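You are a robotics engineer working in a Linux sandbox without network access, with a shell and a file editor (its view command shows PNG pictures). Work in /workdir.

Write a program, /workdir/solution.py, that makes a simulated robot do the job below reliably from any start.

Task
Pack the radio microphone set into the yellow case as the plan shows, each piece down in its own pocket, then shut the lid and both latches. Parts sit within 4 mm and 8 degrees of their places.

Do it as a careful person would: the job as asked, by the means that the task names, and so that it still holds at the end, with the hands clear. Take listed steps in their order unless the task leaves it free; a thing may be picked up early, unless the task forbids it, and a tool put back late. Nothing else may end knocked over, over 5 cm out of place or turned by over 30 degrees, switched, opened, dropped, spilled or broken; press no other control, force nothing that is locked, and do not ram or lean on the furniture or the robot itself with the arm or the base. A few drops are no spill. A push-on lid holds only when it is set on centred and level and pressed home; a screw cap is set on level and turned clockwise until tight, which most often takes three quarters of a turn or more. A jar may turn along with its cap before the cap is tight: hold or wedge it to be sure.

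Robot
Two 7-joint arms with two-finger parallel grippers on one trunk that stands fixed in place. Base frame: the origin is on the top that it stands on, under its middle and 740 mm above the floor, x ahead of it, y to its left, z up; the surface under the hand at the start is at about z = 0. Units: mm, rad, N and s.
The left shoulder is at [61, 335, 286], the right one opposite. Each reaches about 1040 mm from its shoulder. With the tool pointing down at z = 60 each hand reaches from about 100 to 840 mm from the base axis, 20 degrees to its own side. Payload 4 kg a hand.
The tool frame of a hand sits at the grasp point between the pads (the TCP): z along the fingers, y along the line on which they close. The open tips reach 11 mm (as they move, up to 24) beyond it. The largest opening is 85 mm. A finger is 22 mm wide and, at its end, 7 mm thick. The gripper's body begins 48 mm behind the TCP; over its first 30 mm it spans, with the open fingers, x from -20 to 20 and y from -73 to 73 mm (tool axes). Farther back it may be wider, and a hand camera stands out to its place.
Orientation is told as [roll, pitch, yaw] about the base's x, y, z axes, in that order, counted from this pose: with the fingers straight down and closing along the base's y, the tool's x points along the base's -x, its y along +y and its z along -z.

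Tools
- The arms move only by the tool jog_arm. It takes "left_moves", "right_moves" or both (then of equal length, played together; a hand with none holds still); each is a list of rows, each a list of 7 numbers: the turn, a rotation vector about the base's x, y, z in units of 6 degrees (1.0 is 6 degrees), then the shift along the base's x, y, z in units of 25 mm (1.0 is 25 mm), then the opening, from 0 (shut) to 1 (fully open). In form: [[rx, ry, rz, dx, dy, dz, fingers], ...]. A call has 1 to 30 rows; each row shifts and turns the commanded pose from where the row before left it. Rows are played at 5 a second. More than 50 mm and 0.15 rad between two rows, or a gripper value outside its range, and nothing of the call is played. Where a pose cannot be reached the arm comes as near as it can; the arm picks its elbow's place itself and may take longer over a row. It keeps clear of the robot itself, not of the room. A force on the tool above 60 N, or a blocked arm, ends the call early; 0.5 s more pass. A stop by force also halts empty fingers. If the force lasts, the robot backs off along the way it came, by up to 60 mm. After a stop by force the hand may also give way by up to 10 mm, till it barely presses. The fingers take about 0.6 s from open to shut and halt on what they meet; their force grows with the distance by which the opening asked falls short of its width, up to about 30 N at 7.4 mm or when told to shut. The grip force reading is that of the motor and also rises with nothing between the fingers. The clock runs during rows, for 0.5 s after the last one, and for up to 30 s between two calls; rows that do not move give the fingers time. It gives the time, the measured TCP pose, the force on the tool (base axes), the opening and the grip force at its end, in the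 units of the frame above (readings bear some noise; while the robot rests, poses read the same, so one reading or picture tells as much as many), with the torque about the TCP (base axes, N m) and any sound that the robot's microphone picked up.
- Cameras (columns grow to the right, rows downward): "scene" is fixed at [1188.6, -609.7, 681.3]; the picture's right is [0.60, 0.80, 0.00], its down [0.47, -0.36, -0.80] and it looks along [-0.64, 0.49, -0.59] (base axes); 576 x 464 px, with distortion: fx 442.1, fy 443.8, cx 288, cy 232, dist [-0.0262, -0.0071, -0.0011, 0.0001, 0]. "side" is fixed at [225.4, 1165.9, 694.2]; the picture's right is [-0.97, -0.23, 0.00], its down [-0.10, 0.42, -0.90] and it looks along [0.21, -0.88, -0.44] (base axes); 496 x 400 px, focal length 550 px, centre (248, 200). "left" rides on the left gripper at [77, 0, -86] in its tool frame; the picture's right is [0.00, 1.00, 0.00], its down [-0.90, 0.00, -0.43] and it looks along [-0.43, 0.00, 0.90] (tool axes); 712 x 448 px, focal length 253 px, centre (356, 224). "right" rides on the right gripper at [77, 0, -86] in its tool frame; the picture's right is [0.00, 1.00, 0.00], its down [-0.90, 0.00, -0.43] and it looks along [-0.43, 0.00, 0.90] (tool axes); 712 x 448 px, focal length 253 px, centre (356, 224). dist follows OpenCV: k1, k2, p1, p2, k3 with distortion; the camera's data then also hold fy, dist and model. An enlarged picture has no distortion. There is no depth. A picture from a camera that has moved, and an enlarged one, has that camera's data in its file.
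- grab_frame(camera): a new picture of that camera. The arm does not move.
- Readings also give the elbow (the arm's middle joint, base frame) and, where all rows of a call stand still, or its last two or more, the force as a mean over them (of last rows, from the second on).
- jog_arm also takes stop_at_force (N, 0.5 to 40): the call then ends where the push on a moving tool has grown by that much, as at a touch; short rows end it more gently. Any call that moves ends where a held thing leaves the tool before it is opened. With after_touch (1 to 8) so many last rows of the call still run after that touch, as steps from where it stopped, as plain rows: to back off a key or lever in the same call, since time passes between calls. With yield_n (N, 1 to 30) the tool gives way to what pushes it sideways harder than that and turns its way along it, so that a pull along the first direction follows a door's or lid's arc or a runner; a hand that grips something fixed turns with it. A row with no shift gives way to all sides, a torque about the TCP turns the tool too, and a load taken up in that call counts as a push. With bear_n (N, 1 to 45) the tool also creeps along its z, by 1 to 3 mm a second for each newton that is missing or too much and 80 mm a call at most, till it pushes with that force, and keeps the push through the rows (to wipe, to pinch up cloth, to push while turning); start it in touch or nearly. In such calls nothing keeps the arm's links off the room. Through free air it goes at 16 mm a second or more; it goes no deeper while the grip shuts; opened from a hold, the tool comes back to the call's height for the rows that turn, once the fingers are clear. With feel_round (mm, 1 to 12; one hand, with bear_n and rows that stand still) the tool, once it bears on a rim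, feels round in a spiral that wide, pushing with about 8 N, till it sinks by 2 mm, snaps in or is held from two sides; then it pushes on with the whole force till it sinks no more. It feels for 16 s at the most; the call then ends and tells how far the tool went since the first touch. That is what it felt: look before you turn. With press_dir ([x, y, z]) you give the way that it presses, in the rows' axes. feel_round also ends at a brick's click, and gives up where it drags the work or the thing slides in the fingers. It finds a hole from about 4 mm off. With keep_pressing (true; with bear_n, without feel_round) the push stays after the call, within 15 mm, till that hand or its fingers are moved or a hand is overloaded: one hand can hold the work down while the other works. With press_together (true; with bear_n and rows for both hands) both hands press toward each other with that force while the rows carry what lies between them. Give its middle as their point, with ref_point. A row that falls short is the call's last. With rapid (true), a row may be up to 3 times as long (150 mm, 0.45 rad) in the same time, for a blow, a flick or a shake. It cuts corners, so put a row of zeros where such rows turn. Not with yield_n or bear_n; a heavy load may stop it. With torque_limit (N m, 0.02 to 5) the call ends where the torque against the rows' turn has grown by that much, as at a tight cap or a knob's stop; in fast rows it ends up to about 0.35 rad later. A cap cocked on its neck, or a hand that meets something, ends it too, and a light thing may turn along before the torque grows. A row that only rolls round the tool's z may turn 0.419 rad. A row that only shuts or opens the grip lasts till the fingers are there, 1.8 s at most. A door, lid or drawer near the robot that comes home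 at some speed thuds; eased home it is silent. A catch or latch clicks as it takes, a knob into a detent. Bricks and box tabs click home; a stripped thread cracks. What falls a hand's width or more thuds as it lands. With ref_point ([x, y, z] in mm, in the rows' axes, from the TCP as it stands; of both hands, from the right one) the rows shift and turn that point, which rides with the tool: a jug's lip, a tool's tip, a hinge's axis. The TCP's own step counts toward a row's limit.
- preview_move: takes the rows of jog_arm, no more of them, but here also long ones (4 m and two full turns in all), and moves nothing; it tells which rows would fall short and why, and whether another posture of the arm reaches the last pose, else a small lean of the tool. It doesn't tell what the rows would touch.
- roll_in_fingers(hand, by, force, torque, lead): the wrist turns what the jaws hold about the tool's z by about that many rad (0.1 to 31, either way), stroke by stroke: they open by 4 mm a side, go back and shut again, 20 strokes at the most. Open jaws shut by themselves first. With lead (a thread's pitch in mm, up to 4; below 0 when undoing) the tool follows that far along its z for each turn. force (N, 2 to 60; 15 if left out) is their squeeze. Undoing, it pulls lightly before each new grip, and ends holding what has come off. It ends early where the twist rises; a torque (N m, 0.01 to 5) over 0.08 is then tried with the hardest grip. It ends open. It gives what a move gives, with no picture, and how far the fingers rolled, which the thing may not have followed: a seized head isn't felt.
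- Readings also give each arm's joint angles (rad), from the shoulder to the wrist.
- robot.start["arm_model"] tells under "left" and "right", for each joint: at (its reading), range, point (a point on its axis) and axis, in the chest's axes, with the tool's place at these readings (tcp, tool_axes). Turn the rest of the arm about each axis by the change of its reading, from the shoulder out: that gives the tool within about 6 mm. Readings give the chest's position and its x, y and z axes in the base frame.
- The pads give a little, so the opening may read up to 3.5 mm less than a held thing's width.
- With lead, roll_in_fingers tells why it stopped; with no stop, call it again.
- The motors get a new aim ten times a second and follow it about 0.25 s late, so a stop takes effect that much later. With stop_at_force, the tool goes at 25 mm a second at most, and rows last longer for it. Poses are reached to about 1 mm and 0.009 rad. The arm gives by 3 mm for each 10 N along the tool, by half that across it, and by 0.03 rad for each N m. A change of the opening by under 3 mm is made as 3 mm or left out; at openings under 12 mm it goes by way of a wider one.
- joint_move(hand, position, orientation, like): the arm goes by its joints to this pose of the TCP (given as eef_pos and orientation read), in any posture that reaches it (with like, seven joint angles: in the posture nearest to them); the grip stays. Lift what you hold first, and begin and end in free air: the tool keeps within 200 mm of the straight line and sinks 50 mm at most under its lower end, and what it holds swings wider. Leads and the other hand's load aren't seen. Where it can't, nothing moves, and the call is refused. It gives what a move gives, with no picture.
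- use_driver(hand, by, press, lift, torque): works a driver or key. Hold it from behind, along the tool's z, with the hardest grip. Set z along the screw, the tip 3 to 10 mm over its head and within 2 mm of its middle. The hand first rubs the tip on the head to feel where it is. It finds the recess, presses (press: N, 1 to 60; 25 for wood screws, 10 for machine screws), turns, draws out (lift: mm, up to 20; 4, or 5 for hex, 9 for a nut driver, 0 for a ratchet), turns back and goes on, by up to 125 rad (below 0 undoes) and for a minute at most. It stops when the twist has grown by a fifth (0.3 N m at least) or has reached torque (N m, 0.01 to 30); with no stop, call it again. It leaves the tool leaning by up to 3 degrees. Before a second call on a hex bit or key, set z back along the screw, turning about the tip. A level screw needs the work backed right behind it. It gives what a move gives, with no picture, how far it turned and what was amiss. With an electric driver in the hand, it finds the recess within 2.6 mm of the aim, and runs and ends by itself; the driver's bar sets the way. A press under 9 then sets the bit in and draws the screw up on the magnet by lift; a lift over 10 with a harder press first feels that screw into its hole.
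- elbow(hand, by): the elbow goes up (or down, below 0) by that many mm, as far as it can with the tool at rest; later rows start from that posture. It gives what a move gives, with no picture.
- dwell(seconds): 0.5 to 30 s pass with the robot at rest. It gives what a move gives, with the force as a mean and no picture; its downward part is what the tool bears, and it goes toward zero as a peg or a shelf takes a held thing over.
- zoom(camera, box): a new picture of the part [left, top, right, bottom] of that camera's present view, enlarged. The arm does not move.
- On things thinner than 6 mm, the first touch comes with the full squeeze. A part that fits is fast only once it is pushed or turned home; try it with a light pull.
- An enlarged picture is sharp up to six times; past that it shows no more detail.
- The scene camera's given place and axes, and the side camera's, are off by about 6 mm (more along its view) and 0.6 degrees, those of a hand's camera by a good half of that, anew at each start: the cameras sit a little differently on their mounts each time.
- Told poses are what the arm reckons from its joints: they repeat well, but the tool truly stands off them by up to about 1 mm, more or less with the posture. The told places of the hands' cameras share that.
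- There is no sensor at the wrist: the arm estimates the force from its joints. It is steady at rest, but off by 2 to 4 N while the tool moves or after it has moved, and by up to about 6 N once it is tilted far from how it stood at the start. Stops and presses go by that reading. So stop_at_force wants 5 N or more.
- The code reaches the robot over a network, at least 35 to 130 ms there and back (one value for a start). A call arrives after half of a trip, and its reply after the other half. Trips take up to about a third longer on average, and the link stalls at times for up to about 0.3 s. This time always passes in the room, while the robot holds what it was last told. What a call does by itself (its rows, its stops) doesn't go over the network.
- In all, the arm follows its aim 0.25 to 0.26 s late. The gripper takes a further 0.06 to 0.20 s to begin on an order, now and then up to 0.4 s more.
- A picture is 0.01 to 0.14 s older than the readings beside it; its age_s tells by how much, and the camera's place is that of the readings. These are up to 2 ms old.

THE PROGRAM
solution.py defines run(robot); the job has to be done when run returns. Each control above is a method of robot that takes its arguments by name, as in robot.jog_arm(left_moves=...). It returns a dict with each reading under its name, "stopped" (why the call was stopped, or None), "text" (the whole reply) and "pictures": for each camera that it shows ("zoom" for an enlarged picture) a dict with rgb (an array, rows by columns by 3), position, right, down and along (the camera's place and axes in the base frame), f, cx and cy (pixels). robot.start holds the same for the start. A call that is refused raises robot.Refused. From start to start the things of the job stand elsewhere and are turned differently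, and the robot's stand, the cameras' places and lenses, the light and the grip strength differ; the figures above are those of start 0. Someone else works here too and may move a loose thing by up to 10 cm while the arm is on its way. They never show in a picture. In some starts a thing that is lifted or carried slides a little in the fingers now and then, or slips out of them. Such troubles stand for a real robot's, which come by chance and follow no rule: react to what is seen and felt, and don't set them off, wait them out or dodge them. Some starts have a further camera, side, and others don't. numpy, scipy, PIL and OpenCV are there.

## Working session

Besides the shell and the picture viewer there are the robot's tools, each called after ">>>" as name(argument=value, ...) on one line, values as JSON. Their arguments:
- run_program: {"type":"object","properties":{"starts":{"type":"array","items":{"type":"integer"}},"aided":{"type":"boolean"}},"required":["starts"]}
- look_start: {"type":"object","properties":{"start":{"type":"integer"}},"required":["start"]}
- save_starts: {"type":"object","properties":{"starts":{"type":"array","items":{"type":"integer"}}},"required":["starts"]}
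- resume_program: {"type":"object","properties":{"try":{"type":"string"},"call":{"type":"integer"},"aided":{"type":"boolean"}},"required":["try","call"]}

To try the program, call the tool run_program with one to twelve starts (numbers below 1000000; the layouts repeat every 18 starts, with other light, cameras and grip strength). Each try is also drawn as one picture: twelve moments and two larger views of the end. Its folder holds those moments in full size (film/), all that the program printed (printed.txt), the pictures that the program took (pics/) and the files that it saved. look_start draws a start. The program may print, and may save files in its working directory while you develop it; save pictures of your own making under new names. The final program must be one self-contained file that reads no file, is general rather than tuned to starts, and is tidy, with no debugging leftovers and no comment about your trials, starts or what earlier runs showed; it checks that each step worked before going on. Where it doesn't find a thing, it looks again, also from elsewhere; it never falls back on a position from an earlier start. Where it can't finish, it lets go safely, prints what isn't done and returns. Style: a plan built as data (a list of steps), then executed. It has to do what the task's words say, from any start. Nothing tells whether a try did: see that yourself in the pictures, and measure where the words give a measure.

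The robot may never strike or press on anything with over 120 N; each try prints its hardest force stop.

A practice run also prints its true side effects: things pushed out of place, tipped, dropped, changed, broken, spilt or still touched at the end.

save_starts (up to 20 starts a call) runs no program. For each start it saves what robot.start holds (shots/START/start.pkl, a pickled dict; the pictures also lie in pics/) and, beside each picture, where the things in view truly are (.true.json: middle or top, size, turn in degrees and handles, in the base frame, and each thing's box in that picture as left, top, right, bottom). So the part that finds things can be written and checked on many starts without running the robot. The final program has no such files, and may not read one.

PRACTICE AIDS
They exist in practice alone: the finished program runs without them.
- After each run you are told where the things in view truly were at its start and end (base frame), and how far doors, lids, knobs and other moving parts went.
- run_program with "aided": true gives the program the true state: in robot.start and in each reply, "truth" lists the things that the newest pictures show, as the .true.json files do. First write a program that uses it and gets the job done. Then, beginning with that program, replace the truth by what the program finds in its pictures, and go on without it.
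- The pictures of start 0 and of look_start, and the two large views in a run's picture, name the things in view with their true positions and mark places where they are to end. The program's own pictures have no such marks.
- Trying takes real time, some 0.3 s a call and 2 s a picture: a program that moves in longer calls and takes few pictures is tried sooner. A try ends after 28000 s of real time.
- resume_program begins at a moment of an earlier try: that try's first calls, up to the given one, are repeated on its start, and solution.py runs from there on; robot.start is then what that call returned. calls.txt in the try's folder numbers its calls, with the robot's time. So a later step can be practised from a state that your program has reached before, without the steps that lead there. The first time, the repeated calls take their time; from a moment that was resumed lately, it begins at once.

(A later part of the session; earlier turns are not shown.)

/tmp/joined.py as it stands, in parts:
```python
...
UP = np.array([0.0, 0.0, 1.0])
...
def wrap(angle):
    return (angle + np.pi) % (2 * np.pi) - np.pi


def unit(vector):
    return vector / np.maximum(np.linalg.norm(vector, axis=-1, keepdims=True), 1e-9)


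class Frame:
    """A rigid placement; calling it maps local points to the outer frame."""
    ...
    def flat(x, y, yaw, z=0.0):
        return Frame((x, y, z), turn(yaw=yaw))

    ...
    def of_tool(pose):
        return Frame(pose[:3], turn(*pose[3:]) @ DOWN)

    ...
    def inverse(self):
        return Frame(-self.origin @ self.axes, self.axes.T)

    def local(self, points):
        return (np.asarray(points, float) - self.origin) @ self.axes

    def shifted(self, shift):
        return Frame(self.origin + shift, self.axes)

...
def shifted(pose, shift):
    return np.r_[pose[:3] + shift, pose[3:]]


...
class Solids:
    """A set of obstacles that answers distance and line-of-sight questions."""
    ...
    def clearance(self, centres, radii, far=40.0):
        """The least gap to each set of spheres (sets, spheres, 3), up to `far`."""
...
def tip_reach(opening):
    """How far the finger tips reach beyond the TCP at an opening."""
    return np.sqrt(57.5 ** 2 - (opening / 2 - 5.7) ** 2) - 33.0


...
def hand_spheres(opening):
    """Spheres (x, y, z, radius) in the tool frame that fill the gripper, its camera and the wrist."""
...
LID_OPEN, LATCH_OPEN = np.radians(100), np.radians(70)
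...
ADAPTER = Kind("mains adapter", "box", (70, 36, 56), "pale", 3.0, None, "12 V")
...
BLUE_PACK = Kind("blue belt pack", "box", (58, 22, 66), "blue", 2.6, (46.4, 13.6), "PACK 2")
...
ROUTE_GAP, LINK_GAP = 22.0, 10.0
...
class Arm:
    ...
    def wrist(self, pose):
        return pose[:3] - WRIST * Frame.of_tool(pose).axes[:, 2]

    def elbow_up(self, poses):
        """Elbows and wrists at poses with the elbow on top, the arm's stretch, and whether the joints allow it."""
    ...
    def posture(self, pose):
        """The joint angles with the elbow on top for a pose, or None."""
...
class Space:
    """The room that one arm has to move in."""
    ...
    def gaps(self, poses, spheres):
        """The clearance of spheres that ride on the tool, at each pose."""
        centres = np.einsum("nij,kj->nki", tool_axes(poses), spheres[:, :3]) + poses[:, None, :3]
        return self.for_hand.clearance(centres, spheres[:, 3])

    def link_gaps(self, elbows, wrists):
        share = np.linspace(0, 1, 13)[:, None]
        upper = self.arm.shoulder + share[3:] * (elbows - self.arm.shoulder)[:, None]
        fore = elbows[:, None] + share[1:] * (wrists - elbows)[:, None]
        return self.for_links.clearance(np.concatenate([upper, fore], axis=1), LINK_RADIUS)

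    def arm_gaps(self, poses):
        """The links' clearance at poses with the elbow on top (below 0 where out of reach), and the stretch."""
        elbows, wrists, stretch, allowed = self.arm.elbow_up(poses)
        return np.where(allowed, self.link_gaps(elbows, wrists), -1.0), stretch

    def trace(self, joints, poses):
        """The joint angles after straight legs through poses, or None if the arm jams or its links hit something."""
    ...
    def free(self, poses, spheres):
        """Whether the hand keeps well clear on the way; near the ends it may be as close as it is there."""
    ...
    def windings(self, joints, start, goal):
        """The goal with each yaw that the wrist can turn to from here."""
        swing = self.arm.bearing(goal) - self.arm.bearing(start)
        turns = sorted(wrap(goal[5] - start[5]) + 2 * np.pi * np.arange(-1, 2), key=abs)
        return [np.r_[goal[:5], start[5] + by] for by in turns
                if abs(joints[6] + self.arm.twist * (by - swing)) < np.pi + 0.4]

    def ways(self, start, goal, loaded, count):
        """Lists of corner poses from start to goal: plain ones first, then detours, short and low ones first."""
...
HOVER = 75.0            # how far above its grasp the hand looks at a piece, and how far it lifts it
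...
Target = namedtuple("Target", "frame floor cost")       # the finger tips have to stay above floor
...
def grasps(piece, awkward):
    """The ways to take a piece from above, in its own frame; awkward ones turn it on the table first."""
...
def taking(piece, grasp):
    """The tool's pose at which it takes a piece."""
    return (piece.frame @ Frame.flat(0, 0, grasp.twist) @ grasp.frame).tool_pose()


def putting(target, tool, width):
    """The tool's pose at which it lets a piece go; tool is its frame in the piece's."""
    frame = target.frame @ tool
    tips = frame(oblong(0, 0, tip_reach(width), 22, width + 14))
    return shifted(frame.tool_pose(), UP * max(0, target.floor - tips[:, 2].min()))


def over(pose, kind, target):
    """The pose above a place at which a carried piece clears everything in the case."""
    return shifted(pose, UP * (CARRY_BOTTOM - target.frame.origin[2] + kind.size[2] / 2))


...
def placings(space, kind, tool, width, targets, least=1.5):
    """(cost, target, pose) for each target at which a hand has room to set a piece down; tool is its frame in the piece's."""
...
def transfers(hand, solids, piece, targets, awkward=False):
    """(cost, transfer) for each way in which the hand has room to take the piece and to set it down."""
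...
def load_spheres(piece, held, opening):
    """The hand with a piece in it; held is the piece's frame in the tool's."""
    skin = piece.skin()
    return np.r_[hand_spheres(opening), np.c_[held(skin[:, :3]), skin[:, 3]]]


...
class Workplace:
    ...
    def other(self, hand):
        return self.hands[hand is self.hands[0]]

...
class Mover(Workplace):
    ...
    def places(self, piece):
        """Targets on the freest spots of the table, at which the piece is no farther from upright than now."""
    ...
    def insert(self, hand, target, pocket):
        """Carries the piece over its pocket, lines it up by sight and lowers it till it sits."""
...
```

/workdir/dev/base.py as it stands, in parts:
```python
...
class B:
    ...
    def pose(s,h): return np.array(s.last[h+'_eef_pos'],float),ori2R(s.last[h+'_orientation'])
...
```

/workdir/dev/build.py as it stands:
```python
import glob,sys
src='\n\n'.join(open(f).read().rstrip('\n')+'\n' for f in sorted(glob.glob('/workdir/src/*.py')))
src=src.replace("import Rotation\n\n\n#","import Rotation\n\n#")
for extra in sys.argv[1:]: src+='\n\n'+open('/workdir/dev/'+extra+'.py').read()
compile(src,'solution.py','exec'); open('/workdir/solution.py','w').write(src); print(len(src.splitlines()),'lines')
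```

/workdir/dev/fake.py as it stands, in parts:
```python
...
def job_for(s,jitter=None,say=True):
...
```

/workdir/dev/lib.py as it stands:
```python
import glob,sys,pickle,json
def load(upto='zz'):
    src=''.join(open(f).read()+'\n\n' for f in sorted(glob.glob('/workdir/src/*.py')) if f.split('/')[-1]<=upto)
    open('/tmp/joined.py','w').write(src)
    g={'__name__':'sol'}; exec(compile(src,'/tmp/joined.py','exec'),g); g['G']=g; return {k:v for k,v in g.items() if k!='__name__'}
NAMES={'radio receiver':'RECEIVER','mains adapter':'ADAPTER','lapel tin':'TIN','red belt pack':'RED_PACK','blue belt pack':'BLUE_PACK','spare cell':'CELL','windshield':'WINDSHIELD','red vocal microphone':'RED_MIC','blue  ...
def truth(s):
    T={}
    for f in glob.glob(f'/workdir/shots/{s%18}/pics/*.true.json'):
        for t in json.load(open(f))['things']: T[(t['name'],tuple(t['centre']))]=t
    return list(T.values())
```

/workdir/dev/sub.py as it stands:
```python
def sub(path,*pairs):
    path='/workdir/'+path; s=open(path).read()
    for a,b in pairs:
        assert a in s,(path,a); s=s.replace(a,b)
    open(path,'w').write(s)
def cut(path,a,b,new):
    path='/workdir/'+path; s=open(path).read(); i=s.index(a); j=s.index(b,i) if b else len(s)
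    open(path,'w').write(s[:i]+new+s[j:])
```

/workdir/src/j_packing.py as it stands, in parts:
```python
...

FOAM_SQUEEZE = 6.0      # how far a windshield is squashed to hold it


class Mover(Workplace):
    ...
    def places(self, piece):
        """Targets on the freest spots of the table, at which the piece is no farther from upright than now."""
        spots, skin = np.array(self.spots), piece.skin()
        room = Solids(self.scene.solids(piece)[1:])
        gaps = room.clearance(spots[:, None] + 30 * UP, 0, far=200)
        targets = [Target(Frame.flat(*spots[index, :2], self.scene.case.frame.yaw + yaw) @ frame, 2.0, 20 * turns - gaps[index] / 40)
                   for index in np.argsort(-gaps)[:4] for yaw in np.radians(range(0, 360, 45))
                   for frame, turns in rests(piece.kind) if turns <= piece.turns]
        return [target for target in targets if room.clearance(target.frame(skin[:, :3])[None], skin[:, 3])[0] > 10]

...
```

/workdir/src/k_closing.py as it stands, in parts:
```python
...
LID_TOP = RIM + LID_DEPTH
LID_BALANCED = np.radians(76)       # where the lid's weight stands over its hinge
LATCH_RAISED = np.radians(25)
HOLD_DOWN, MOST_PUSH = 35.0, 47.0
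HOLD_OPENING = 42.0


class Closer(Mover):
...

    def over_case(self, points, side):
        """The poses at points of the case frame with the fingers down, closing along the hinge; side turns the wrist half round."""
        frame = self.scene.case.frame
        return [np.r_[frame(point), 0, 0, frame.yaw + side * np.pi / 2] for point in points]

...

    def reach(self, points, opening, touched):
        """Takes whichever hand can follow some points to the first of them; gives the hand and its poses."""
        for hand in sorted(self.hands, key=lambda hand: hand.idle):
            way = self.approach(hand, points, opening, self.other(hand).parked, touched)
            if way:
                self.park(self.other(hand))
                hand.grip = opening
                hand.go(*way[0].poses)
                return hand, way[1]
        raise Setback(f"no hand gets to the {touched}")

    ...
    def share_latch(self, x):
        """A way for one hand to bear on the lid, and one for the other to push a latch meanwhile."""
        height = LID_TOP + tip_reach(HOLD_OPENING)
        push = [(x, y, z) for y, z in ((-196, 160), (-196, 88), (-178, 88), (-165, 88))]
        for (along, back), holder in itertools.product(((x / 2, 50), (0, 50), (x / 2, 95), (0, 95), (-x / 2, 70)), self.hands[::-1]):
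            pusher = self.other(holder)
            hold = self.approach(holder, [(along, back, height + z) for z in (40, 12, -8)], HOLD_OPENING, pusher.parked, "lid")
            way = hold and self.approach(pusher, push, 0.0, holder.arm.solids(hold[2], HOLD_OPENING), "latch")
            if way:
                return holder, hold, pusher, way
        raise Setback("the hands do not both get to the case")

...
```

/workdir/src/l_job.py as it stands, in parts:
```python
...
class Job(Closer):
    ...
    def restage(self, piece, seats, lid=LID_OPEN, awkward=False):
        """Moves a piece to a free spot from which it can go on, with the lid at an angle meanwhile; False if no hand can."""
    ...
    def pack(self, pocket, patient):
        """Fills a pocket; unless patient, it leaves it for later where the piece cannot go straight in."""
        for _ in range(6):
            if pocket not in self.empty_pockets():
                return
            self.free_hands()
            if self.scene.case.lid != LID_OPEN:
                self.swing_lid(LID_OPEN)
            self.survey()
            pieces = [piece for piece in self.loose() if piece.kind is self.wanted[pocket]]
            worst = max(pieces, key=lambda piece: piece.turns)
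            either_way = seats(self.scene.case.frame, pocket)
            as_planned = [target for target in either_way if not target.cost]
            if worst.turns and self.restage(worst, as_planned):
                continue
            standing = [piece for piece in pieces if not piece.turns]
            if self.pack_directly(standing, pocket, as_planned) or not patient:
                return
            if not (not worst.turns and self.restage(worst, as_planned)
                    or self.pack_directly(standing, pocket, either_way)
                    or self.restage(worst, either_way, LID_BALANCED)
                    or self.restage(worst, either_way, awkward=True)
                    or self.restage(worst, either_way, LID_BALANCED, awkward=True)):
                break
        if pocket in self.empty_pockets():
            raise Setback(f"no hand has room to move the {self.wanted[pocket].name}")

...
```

View /workdir/start0/pics/000_scene.png

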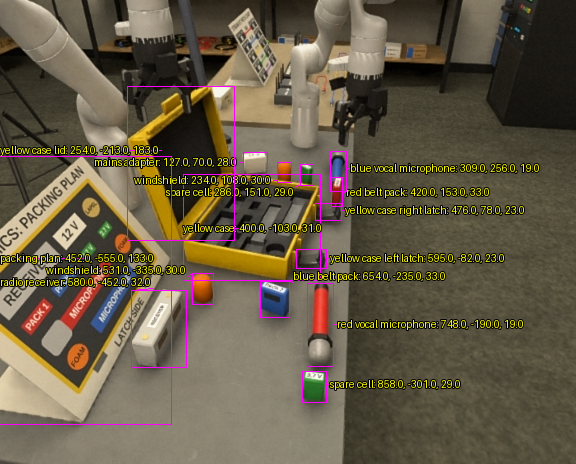

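```bash
cd /workdir; python - <<'EOF'
import sys; sys.path.insert(0,'dev')
from sub import *
cut('src/k_closing.py','    def over_case(','    def reach(','''    def over_case(self, points, side, lean):
        """The poses at points of the case frame with the fingers closing along the hinge, leaning about their tips."""
        frame = self.scene.case.frame
        angles = lean, 0, frame.yaw + side * np.pi / 2
        back = tip_reach(0) * (Frame.of_tool(np.r_[0, 0, 0, angles]).axes[:, 2] + UP)
        return [np.r_[frame(point) - back, angles] for point in points]

    def approach(self, hand, points, opening, other_arm, touched, leans=(0,)):
        """A route to the first of some points, the poses through them all and the joints at their end, or None."""
        solids = self.scene.solids() + other_arm
        room = Space(hand.arm, [solid for solid in solids if solid.name != touched])
        for lean, side in itertools.product(leans, (1, -1)):
            path = self.over_case(points, side, lean)
            if Space(hand.arm, other_arm).gaps(np.array(path), hand_spheres(opening)).min() < 15 or room.arm_gaps(np.array(path))[0].min() < LINK_GAP:
                continue
            route = Space(hand.arm, solids).route(hand.joints, hand.aim, path[0], hand_spheres(max(opening, hand.opening)))
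            if route:
                path = [np.r_[pose[:5], route.poses[-1][5]] for pose in path]
                joints = room.trace(route.joints, path)
                if joints is not None:
                    return route, path, joints
        return None

''')
sub('src/k_closing.py',
('''in itertools.product(((x / 2, 50), (0, 50), (x / 2, 95), (0, 95), (-x / 2, 70)), self.hands[::-1]):''','''in itertools.product(itertools.product((0.7 * x, 0.3 * x, -0.3 * x, -x), (40, 90, 0)), self.hands[::-1]):'''),
('''holder.arm.solids(hold[2], HOLD_OPENING), "latch")''','''holder.arm.solids(hold[2], HOLD_OPENING), "latch", PUSH_LEANS)'''),
('''HOLD_OPENING = 42.0
''','''HOLD_OPENING = 42.0
PUSH_LEANS = (0, 0.2, -0.2, 0.4, -0.4)
'''))
EOF
cat > dev/l2.py <<'EOF'
import sys; sys.path.insert(0,'/workdir/dev')
from fake import *
for s in eval(sys.argv[1]):
    j=job_for(s); j.scene.pieces=[]; c=j.scene.case; c.lid=0; c.latches={k:LATCH_RAISED for k in c.latches}; out=[]
    for x in (-100.,100.):
        t0=time.time()
        try:
            h,hold,p,way=j.share_latch(x); out.append(f'{j.notes[-1]} lean {way[1][0][3]} stretch {p.arm.elbow_up(np.array(way[1]))[2].max():.0f} {time.time()-t0:.1f}s')
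        except Setback as e: out.append('FAIL')
    print(s,out)
EOF
python dev/l2.py "range(18)"
```

```text
0 ['hold r[-70.  40.] lean 0.0 stretch 707 0.0s', 'hold r[70. 40.] lean 0.0 stretch 529 0.0s']
1 ['hold r[-70.  40.] lean 0.2 stretch 699 0.0s', 'hold r[70. 40.] lean 0.0 stretch 578 0.0s']
2 ['hold r[-70.  40.] lean 0.0 stretch 711 0.0s', 'hold r[70. 40.] lean 0.0 stretch 527 0.0s']
3 ['hold r[-70.  40.] lean 0.0 stretch 680 0.0s', 'hold r[70. 40.] lean 0.0 stretch 495 0.0s']
4 ['hold r[-70.  40.] lean 0.0 stretch 676 0.0s', 'hold r[70. 40.] lean 0.0 stretch 492 0.0s']
5 ['hold r[-70.  40.] lean 0.2 stretch 662 0.0s', 'hold r[70. 40.] lean 0.0 stretch 540 0.0s']
6 ['hold r[-70.  40.] lean 0.0 stretch 680 0.0s', 'hold r[70. 40.] lean 0.0 stretch 498 0.0s']
7 ['hold r[-70.  40.] lean 0.0 stretch 713 0.0s', 'hold r[70. 40.] lean 0.0 stretch 529 0.0s']
8 ['hold r[-70.  40.] lean 0.0 stretch 649 0.0s', 'hold r[70. 40.] lean 0.0 stretch 464 0.0s']
9 ['hold r[-70.  40.] lean 0.0 stretch 690 0.0s', 'hold r[70. 40.] lean 0.0 stretch 505 0.0s']
10 ['hold r[-70.  40.] lean 0.0 stretch 679 0.0s', 'hold r[70. 40.] lean 0.0 stretch 495 0.0s']
11 ['hold r[-70.  40.] lean 0.2 stretch 662 0.0s', 'hold r[70. 40.] lean 0.0 stretch 540 0.0s']
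12 ['hold r[-70.  40.] lean 0.2 stretch 669 0.0s', 'hold r[70. 40.] lean 0.0 stretch 548 0.0s']
13 ['hold r[-70.  40.] lean 0.0 stretch 695 0.0s', 'hold r[70. 40.] lean 0.0 stretch 511 0.0s']
14 ['hold r[-70.  40.] lean 0.0 stretch 720 0.0s', 'hold r[70. 40.] lean 0.0 stretch 532 0.0s']
15 ['hold r[-70.  40.] lean 0.0 stretch 682 0.0s', 'hold r[70. 40.] lean 0.0 stretch 498 0.0s']
16 ['hold r[-70.  40.] lean 0.0 stretch 719 0.0s', 'hold r[70. 40.] lean 0.0 stretch 532 0.0s']
17 ['hold r[-70.  40.] lean 0.2 stretch 662 0.0s', 'hold r[70. 40.] lean 0.0 stretch 540 0.0s']
```

```bash
cd /workdir; ls shots/3/pics shots/8/pics; python - <<'EOF'
import cv2,numpy as np
ims=[]
for s in (3,8):
    row=[]
    for n in ('scene','right'):
        im=cv2.imread(f'/workdir/shots/{s}/pics/000_{n}.png'); row.append(cv2.resize(im,(int(im.shape[1]*520/im.shape[0]),520)))
    ims.append(np.hstack(row))
cv2.imwrite('/workdir/out/a.png',np.vstack(ims))
EOF
```

```text
shots/3/pics:
000_left.json
000_left.png
000_left.true.json
000_right.json
000_right.png
000_right.true.json
000_scene.json
000_scene.png
000_scene.true.json
000_side.json
000_side.png
000_side.true.json

shots/8/pics:
000_left.json
000_left.png
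000_left.true.json
000_right.json
000_right.png
000_right.true.json
000_scene.json
000_scene.png
000_scene.true.json
000_side.json
000_side.png
000_side.true.json
```

View /workdir/out/a.png

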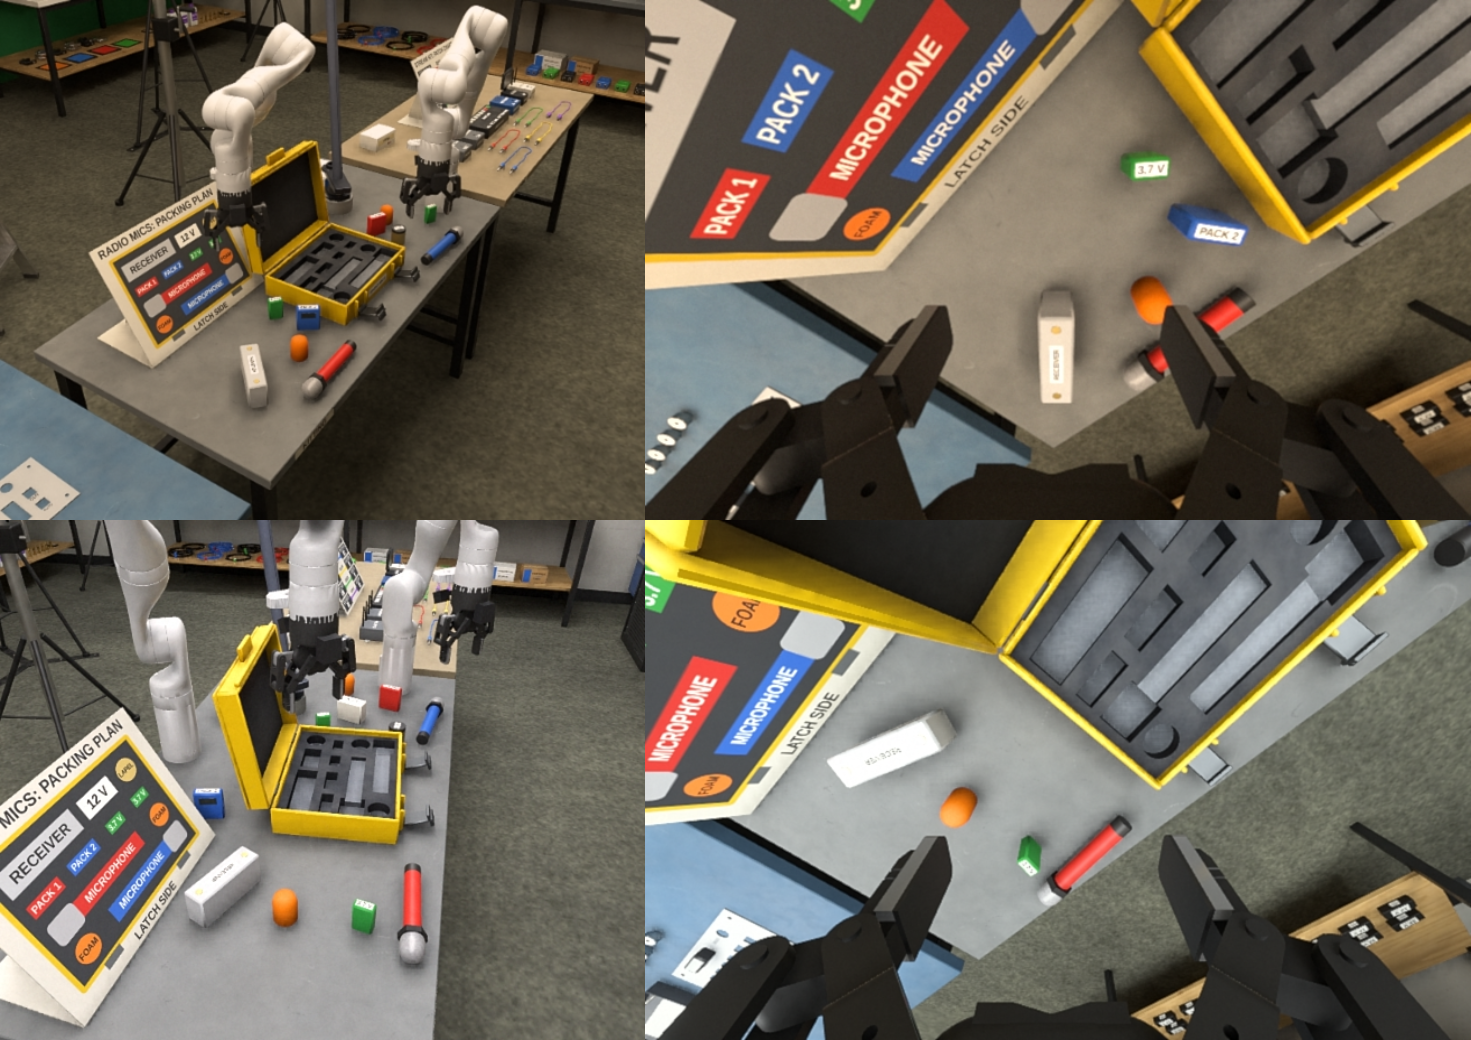

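```bash
cd /workdir; cat > dev/l3.py <<'EOF'
import sys; sys.path.insert(0,'/workdir/dev')
from fake import *
for s,kind in ((3,ADAPTER),(8,BLUE_PACK)):
    j=job_for(s); c=j.scene.case; p=next(p for p in j.scene.pieces if p.kind is kind); j.scene.pieces=[p]
    print('layout',s,p.frame.origin.round(),np.degrees(p.frame.yaw).round(),'in case',c.frame.local(p.frame.origin).round(),np.degrees(wrap(p.frame.yaw-c.frame.yaw)).round(),'in board',j.scene.board.local(p.frame.origin).round())
    for lid in (100,76,68,60,0):
        c.lid=np.radians(lid)
        for h in j.hands:
            solids=j.scene.solids(p)+j.other(h).parked; res=[]
            for g in grasps(p,False):
                take=taking(p,g)
                ok=h.arm.elbow_up(take[None]); 
                per={}
                for nm in {x.name for x in solids}|{'arm base'}:
                    sp=Space(h.arm,[x for x in solids if x.name==nm]); 
                    if nm!='arm base': sp.for_hand=Solids([x for x in solids if x.name==nm])
                    poses=np.array([take,shifted(take,30*UP),shifted(take,75*UP)])
                    per[nm]=sp.gaps(poses,hand_spheres(min(g.width+15,85))).min(); 
                    if nm!='arm base':
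                        e,w,_,_=h.arm.elbow_up(poses); per['L'+nm]=sp.link_gaps(e,w).min()-8
                worst=min(per,key=per.get); res.append((per[worst]-50*(not ok[3][0]),worst,bool(ok[3][0]),int(ok[2][0]),np.degrees(take[4:]).round().tolist(),g.width))
            res.sort(key=lambda r:-r[0]); print(' lid',lid,h.side,[(round(float(r[0])),)+r[1:] for r in res[:3]], 'transfers',len(transfers(h,solids,p,j.places(p))))
EOF
python dev/l3.py
```

```text
layout 3 [ 136. -113.   28.] 99.0 in case [174. 194.  28.] -36.0 in board [502. -60.  28.]
 lid 100 left [(-9, 'lid', True, 468, [-24.0, 9.0], 70), (-13, 'lid', True, 322, [-24.0, -81.0], 36), (-13, 'Lmast', True, 482, [-35.0, 9.0], 70)] transfers 0
 lid 100 right [(-12, 'lid', True, 403, [-35.0, -81.0], 36), (-13, 'lid', True, 444, [45.0, 99.0], 36), (-13, 'lid', True, 444, [-45.0, -81.0], 36)] transfers 0
 lid 76 left [(16, 'mast', True, 468, [-24.0, 9.0], 70), (4, 'lid', True, 457, [-12.0, 9.0], 70), (-5, 'lid', True, 468, [24.0, -171.0], 70)] transfers 0
 lid 76 right [(-14, 'lid', True, 444, [45.0, 99.0], 36), (-14, 'lid', True, 444, [-45.0, -81.0], 36), (-16, 'lid', True, 403, [35.0, 99.0], 36)] transfers 0
 lid 68 left [(16, 'mast', True, 468, [-24.0, 9.0], 70), (13, 'lid', True, 457, [-12.0, 9.0], 70), (7, 'lid', True, 468, [24.0, -171.0], 70)] transfers 0
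 lid 68 right [(-12, 'lid', True, 444, [45.0, 99.0], 36), (-12, 'lid', True, 444, [-45.0, -81.0], 36), (-14, 'lid', True, 299, [12.0, 99.0], 36)] transfers 0
 lid 60 left [(21, 'lid', True, 457, [-12.0, 9.0], 70), (16, 'mast', True, 468, [24.0, -171.0], 70), (16, 'mast', True, 468, [-24.0, 9.0], 70)] transfers 0
 lid 60 right [(-12, 'lid', True, 444, [45.0, 99.0], 36), (-12, 'lid', True, 444, [-45.0, -81.0], 36), (-13, 'lid', True, 354, [24.0, 99.0], 36)] transfers 0
 lid 0 left [(28, 'lid', True, 454, [0.0, 9.0], 70), (23, 'lid', True, 582, [-24.0, 99.0], 36), (23, 'lid', True, 582, [24.0, -81.0], 36)] transfers 10
 lid 0 right [(10, 'lid', True, 275, [12.0, 9.0], 70), (-2, 'lid', True, 299, [12.0, 99.0], 36), (-2, 'lid', True, 299, [-12.0, -81.0], 36)] transfers 18
layout 8 [ 320. -365.   33.] 60.0 in case [-130.  261.   33.] -80.0 in board [265. -59.  33.]
 lid 100 left [(-3, 'lid', True, 585, [45.0, 150.0], 58), (-3, 'lid', True, 585, [-45.0, -30.0], 58), (-5, 'lid', True, 612, [35.0, 150.0], 58)] transfers 0
 lid 100 right [(-6, 'lid', True, 276, [0.0, 60.0], 22), (-15, 'lid', True, 275, [0.0, 150.0], 58), (-15, 'lid', True, 275, [0.0, -30.0], 58)] transfers 0
 lid 76 left [(22, 'lid', True, 649, [24.0, 150.0], 58), (22, 'lid', True, 649, [-24.0, -30.0], 58), (20, 'lid', True, 696, [12.0, 150.0], 58)] transfers 10
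 lid 76 right [(14, 'plan', True, 305, [12.0, 60.0], 22), (12, 'plan', True, 275, [0.0, 150.0], 58), (12, 'plan', True, 275, [0.0, -30.0], 58)] transfers 106
 lid 68 left [(24, 'lid', True, 649, [24.0, 150.0], 58), (24, 'lid', True, 649, [-24.0, -30.0], 58), (22, 'plan', True, 696, [12.0, 150.0], 58)] transfers 10
 lid 68 right [(14, 'plan', True, 305, [12.0, 60.0], 22), (12, 'plan', True, 275, [0.0, 150.0], 58), (12, 'plan', True, 275, [0.0, -30.0], 58)] transfers 127
 lid 60 left [(25, 'lid', True, 649, [24.0, 150.0], 58), (25, 'lid', True, 649, [-24.0, -30.0], 58), (22, 'plan', True, 696, [12.0, 150.0], 58)] transfers 10
 lid 60 right [(17, 'lid', True, 340, [24.0, 60.0], 22), (14, 'plan', True, 305, [12.0, 60.0], 22), (12, 'plan', True, 275, [0.0, 150.0], 58)] transfers 127
 lid 0 left [(27, 'plan', True, 649, [24.0, 150.0], 58), (27, 'plan', True, 649, [-24.0, -30.0], 58), (23, 'plan', True, 669, [24.0, 60.0], 22)] transfers 22
 lid 0 right [(23, 'plan', True, 340, [24.0, 60.0], 22), (21, 'lid', True, 375, [35.0, 60.0], 22), (15, 'plan', True, 305, [-12.0, -120.0], 22)] transfers 185
```

```bash
cd /workdir; cat > dev/l4.py <<'EOF'
import sys; sys.path.insert(0,'/workdir/dev')
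from fake import *
def why(tr,solids):
    hand,piece,grasp=tr[:3]; before,after=Space(hand.arm,solids+piece.solids()),Space(hand.arm,solids); lift=HOVER*tr.rise
    goal=shifted(taking(piece,grasp),lift)
    w=before.route(hand.joints,hand.aim,goal,hand_spheres(tr.opening))
    if w is None:
        fr=sum(before.free(p,hand_spheres(tr.opening)) for e in before.windings(hand.joints,hand.aim,goal) for p in before.ways(hand.aim,e,False,150))
        return f'no way in (free {fr}, posture {hand.arm.posture(goal) is not None})'
    hover=w.poses[-1]; q=after.trace(w.joints,[hover,shifted(hover,-lift),hover])
    if q is None: return 'no descent '+str(w.joints.round(1))
    put=putting(tr.target,grasp.frame,grasp.width); goal=over(put,piece.kind,tr.target); sp=load_spheres(piece,grasp.frame.inverse(),grasp.width)
    c=after.route(q,hover,goal,sp,loaded=True)
    if c is None:
        fr=sum(after.free(p,sp) for e in after.windings(q,hover,goal) for p in after.ways(hover,e,True,150))
        return f'no carry (free {fr}) {q.round(1)}'
    return 'ok'
for s,kind in ((3,ADAPTER),(8,BLUE_PACK)):
    j=job_for(s); c=j.scene.case; p=next(p for p in j.scene.pieces if p.kind is kind); j.scene.pieces=[p]
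    for lid in (76,66):
        c.lid=np.radians(lid)
        for h in j.hands:
            solids=j.scene.solids(p)+j.other(h).parked
            T=sorted(transfers(h,solids,p,j.places(p)),key=lambda t:t[0]); print(s,lid,h.side,len(T)); seen=Counter()
            for cost,t in T:
                seen[t.grasp.frame]+=1
                if seen[t.grasp.frame]<=2: print('   ',round(cost,1),np.degrees(taking(p,t.grasp)[4:]).round(),t.grasp.width,t.target.frame.origin.round(),why(t,solids))
            if s==3 and h.side=='left':
                sp=Space(h.arm,solids)
                for g in grasps(p,False):
                    take=taking(p,g)
                    if g.width==70 and abs(np.degrees(take[5])-9)<2 and take[4]<0:
                        rise=unit(h.arm.wrist(take)-take[:3])/np.cos(take[4])
                        print('    ',np.degrees(take[4:]).round(),[ (sp.gaps(np.array([shifted(take,r*d) for d in (0,20,40,75)]),hand_spheres(85)).round(),sp.arm_gaps(np.array([shifted(take,r*d) for d in (0,75)]))[0].round()) for r in (UP,rise)],len(placings(sp,p.kind,g.frame,70,j.places(p))),Solids(p.solids()).clearance(Frame.of_tool(take)(hand_spheres(85)[:,:3])[None],hand_spheres(85)[:,3]))
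EOF
python dev/l4.py
```

```text
3 76 left 0
     [-12.   9.] [(array([ 4.,  9., 14., 22.], dtype=float32), array([40., 40.], dtype=float32)), (array([ 4., 12., 18., 35.], dtype=float32), array([40., 40.], dtype=float32))] 0 [7.2999964]
     [-24.   9.] [(array([18., 16., 16., 35.], dtype=float32), array([31., 37.], dtype=float32)), (array([18., 14., 16., 35.], dtype=float32), array([31., 14.], dtype=float32))] 0 [7.2999926]
     [-35.   9.] [(array([19., 14., 14., 29.], dtype=float32), array([-5., -1.], dtype=float32)), (array([19., 15., 17., 31.], dtype=float32), array([ -5., -32.], dtype=float32))] 4 [7.2999926]
     [-45.   9.] [(array([17., 16., 15., 24.], dtype=float32), array([-31., -29.], dtype=float32)), (array([17., 15., 16., 20.], dtype=float32), array([-31., -61.], dtype=float32))] 6 [7.2999926]
3 76 right 0
3 66 left 0
     [-12.   9.] [(array([15., 21., 22., 35.], dtype=float32), array([40., 40.], dtype=float32)), (array([15., 19., 18., 36.], dtype=float32), array([40., 40.], dtype=float32))] 0 [7.2999964]
     [-24.   9.] [(array([18., 16., 16., 35.], dtype=float32), array([31., 37.], dtype=float32)), (array([18., 14., 16., 35.], dtype=float32), array([31., 14.], dtype=float32))] 0 [7.2999926]
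     [-35.   9.] [(array([19., 14., 14., 29.], dtype=float32), array([-5., -1.], dtype=float32)), (array([19., 15., 17., 31.], dtype=float32), array([ -5., -32.], dtype=float32))] 4 [7.2999926]
     [-45.   9.] [(array([17., 16., 15., 24.], dtype=float32), array([-31., -29.], dtype=float32)), (array([17., 15., 16., 20.], dtype=float32), array([-31., -61.], dtype=float32))] 5 [7.2999926]
3 66 right 0
8 76 left 10
    15.3 [ 35. 150.] 58 [ 748. -182.   33.] no carry (free 0) [ 1.1  1.  -0.6  1.1  1.3  1.  -1.5]
    15.3 [-35. -30.] 58 [ 748. -182.   33.] no carry (free 0) [ 1.   1.1 -0.9  1.1  1.5  1.2  1.6]
    15.8 [ 35. 150.] 58 [ 722. -265.   33.] no carry (free 0) [ 1.1  1.  -0.6  1.1  1.3  1.  -1.5]
    15.8 [-35. -30.] 58 [ 722. -265.   33.] no carry (free 0) [ 1.   1.1 -0.9  1.1  1.5  1.2  1.6]
8 76 right 106
    4.1 [12. 60.] 22 [ 636. -364.   33.] ok
    4.2 [12. 60.] 22 [ 636. -364.   33.] ok
    5.8 [   0. -120.] 22 [ 636. -364.   33.] ok
    5.8 [   0. -120.] 22 [ 636. -364.   33.] ok
    5.9 [ 0. 60.] 22 [ 636. -364.   33.] ok
    5.9 [ 0. 60.] 22 [ 636. -364.   33.] ok
    7.7 [  0. 150.] 58 [ 636. -364.   33.] ok
    7.7 [  0. 150.] 58 [ 636. -364.   33.] ok
    7.7 [  0. -30.] 58 [ 636. -364.   33.] ok
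    7.7 [  0. -30.] 58 [ 636. -364.   33.] ok
8 66 left 10
    15.3 [ 35. 150.] 58 [ 748. -182.   33.] ok
    15.3 [-35. -30.] 58 [ 748. -182.   33.] ok
    15.8 [ 35. 150.] 58 [ 722. -265.   33.] ok
    15.8 [-35. -30.] 58 [ 722. -265.   33.] ok
8 66 right 127
    4.1 [12. 60.] 22 [ 636. -364.   33.] ok
    4.2 [12. 60.] 22 [ 636. -364.   33.] ok
    5.6 [   0. -120.] 22 [ 636. -364.   33.] ok
    5.6 [   0. -120.] 22 [ 636. -364.   33.] ok
    5.9 [ 0. 60.] 22 [ 636. -364.   33.] ok
    5.9 [ 0. 60.] 22 [ 636. -364.   33.] ok
    6.4 [24. 60.] 22 [ 636. -364.   33.] no descent [-0.3  0.5 -0.7  2.1  0.6  1.1 -2.9]
    6.4 [24. 60.] 22 [ 636. -364.   33.] no descent [-0.3  0.5 -0.7  2.1  0.6  1.1 -2.9]
    7.7 [  0. 150.] 58 [ 636. -364.   33.] ok
    7.7 [  0. 150.] 58 [ 636. -364.   33.] ok
    7.7 [  0. -30.] 58 [ 636. -364.   33.] ok
    7.7 [  0. -30.] 58 [ 636. -364.   33.] ok
```

```bash
cd /workdir; python - <<'EOF'
import sys; sys.path.insert(0,'dev')
from sub import *
sub('src/j_packing.py',
('''        targets = [Target(Frame.flat(*spots[index, :2], self.scene.case.frame.yaw + yaw) @ frame, 2.0, 20 * turns - gaps[index] / 40)
                   for index in np.argsort(-gaps)[:4] for yaw in np.radians(range(0, 360, 45))
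''','''        far = [np.linalg.norm((spots - hand.arm.shoulder)[:, :2], axis=1) > EASY_REACH for hand in self.hands]
        best = np.unique([np.argsort(1000 * beyond - gaps)[:3] for beyond in far])
        targets = [Target(Frame.flat(*spots[index, :2], self.scene.case.frame.yaw + yaw) @ frame, 2.0, 20 * turns - gaps[index] / 40)
                   for index in best for yaw in np.radians(range(0, 360, 45))
'''),
('''squashed to hold it
''','''squashed to hold it
EASY_REACH = 660.0      # from a shoulder, on the level
'''))
EOF
python dev/fake.py "[3,8]"
```

```text
3 True hone:r-2 hone:l-2 ield:l-12 ield:r0  tin:r0 iver:r12 cell:r0 cell:r-12 pack:r0 pack:r0 LID76 pter:l-24W (stage) LID100 pter:r0 LID0 hold r[-70.  40.] hold r[70. 40.] 624s cpu 13
8 True hone:r-14 hone:l-14 ield:r0 ield:r0 pter:r0  tin:r0 iver:r0 cell:r0 cell:r0 pack:r-12 LID76 pack:r12 (stage) LID100 pack:r0 LID0 hold r[-70.  40.] hold r[70. 40.] 606s cpu 28
```

```bash
cd /workdir; python - <<'EOF'
import sys; sys.path.insert(0,'dev')
from sub import *
sub('src/l_job.py',
('''                    or self.restage(worst, either_way, LID_BALANCED)
                    or self.restage(worst, either_way, awkward=True)
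                    or self.restage(worst, either_way, LID_BALANCED, awkward=True)):''',
'''                    or any(self.restage(worst, either_way, lid, awkward) for awkward in (False, True) for lid in LID_RESTS)):'''))
sub('src/k_closing.py',
('''LID_BALANCED = np.radians(76)       # where the lid's weight stands over its hinge
''','''LID_RESTS = (LID_OPEN, *np.radians([76, 66]))   # where the lid stays by itself, its weight over or near the hinge
'''))
EOF
python dev/build.py debug
```

```text
2222 lines
```

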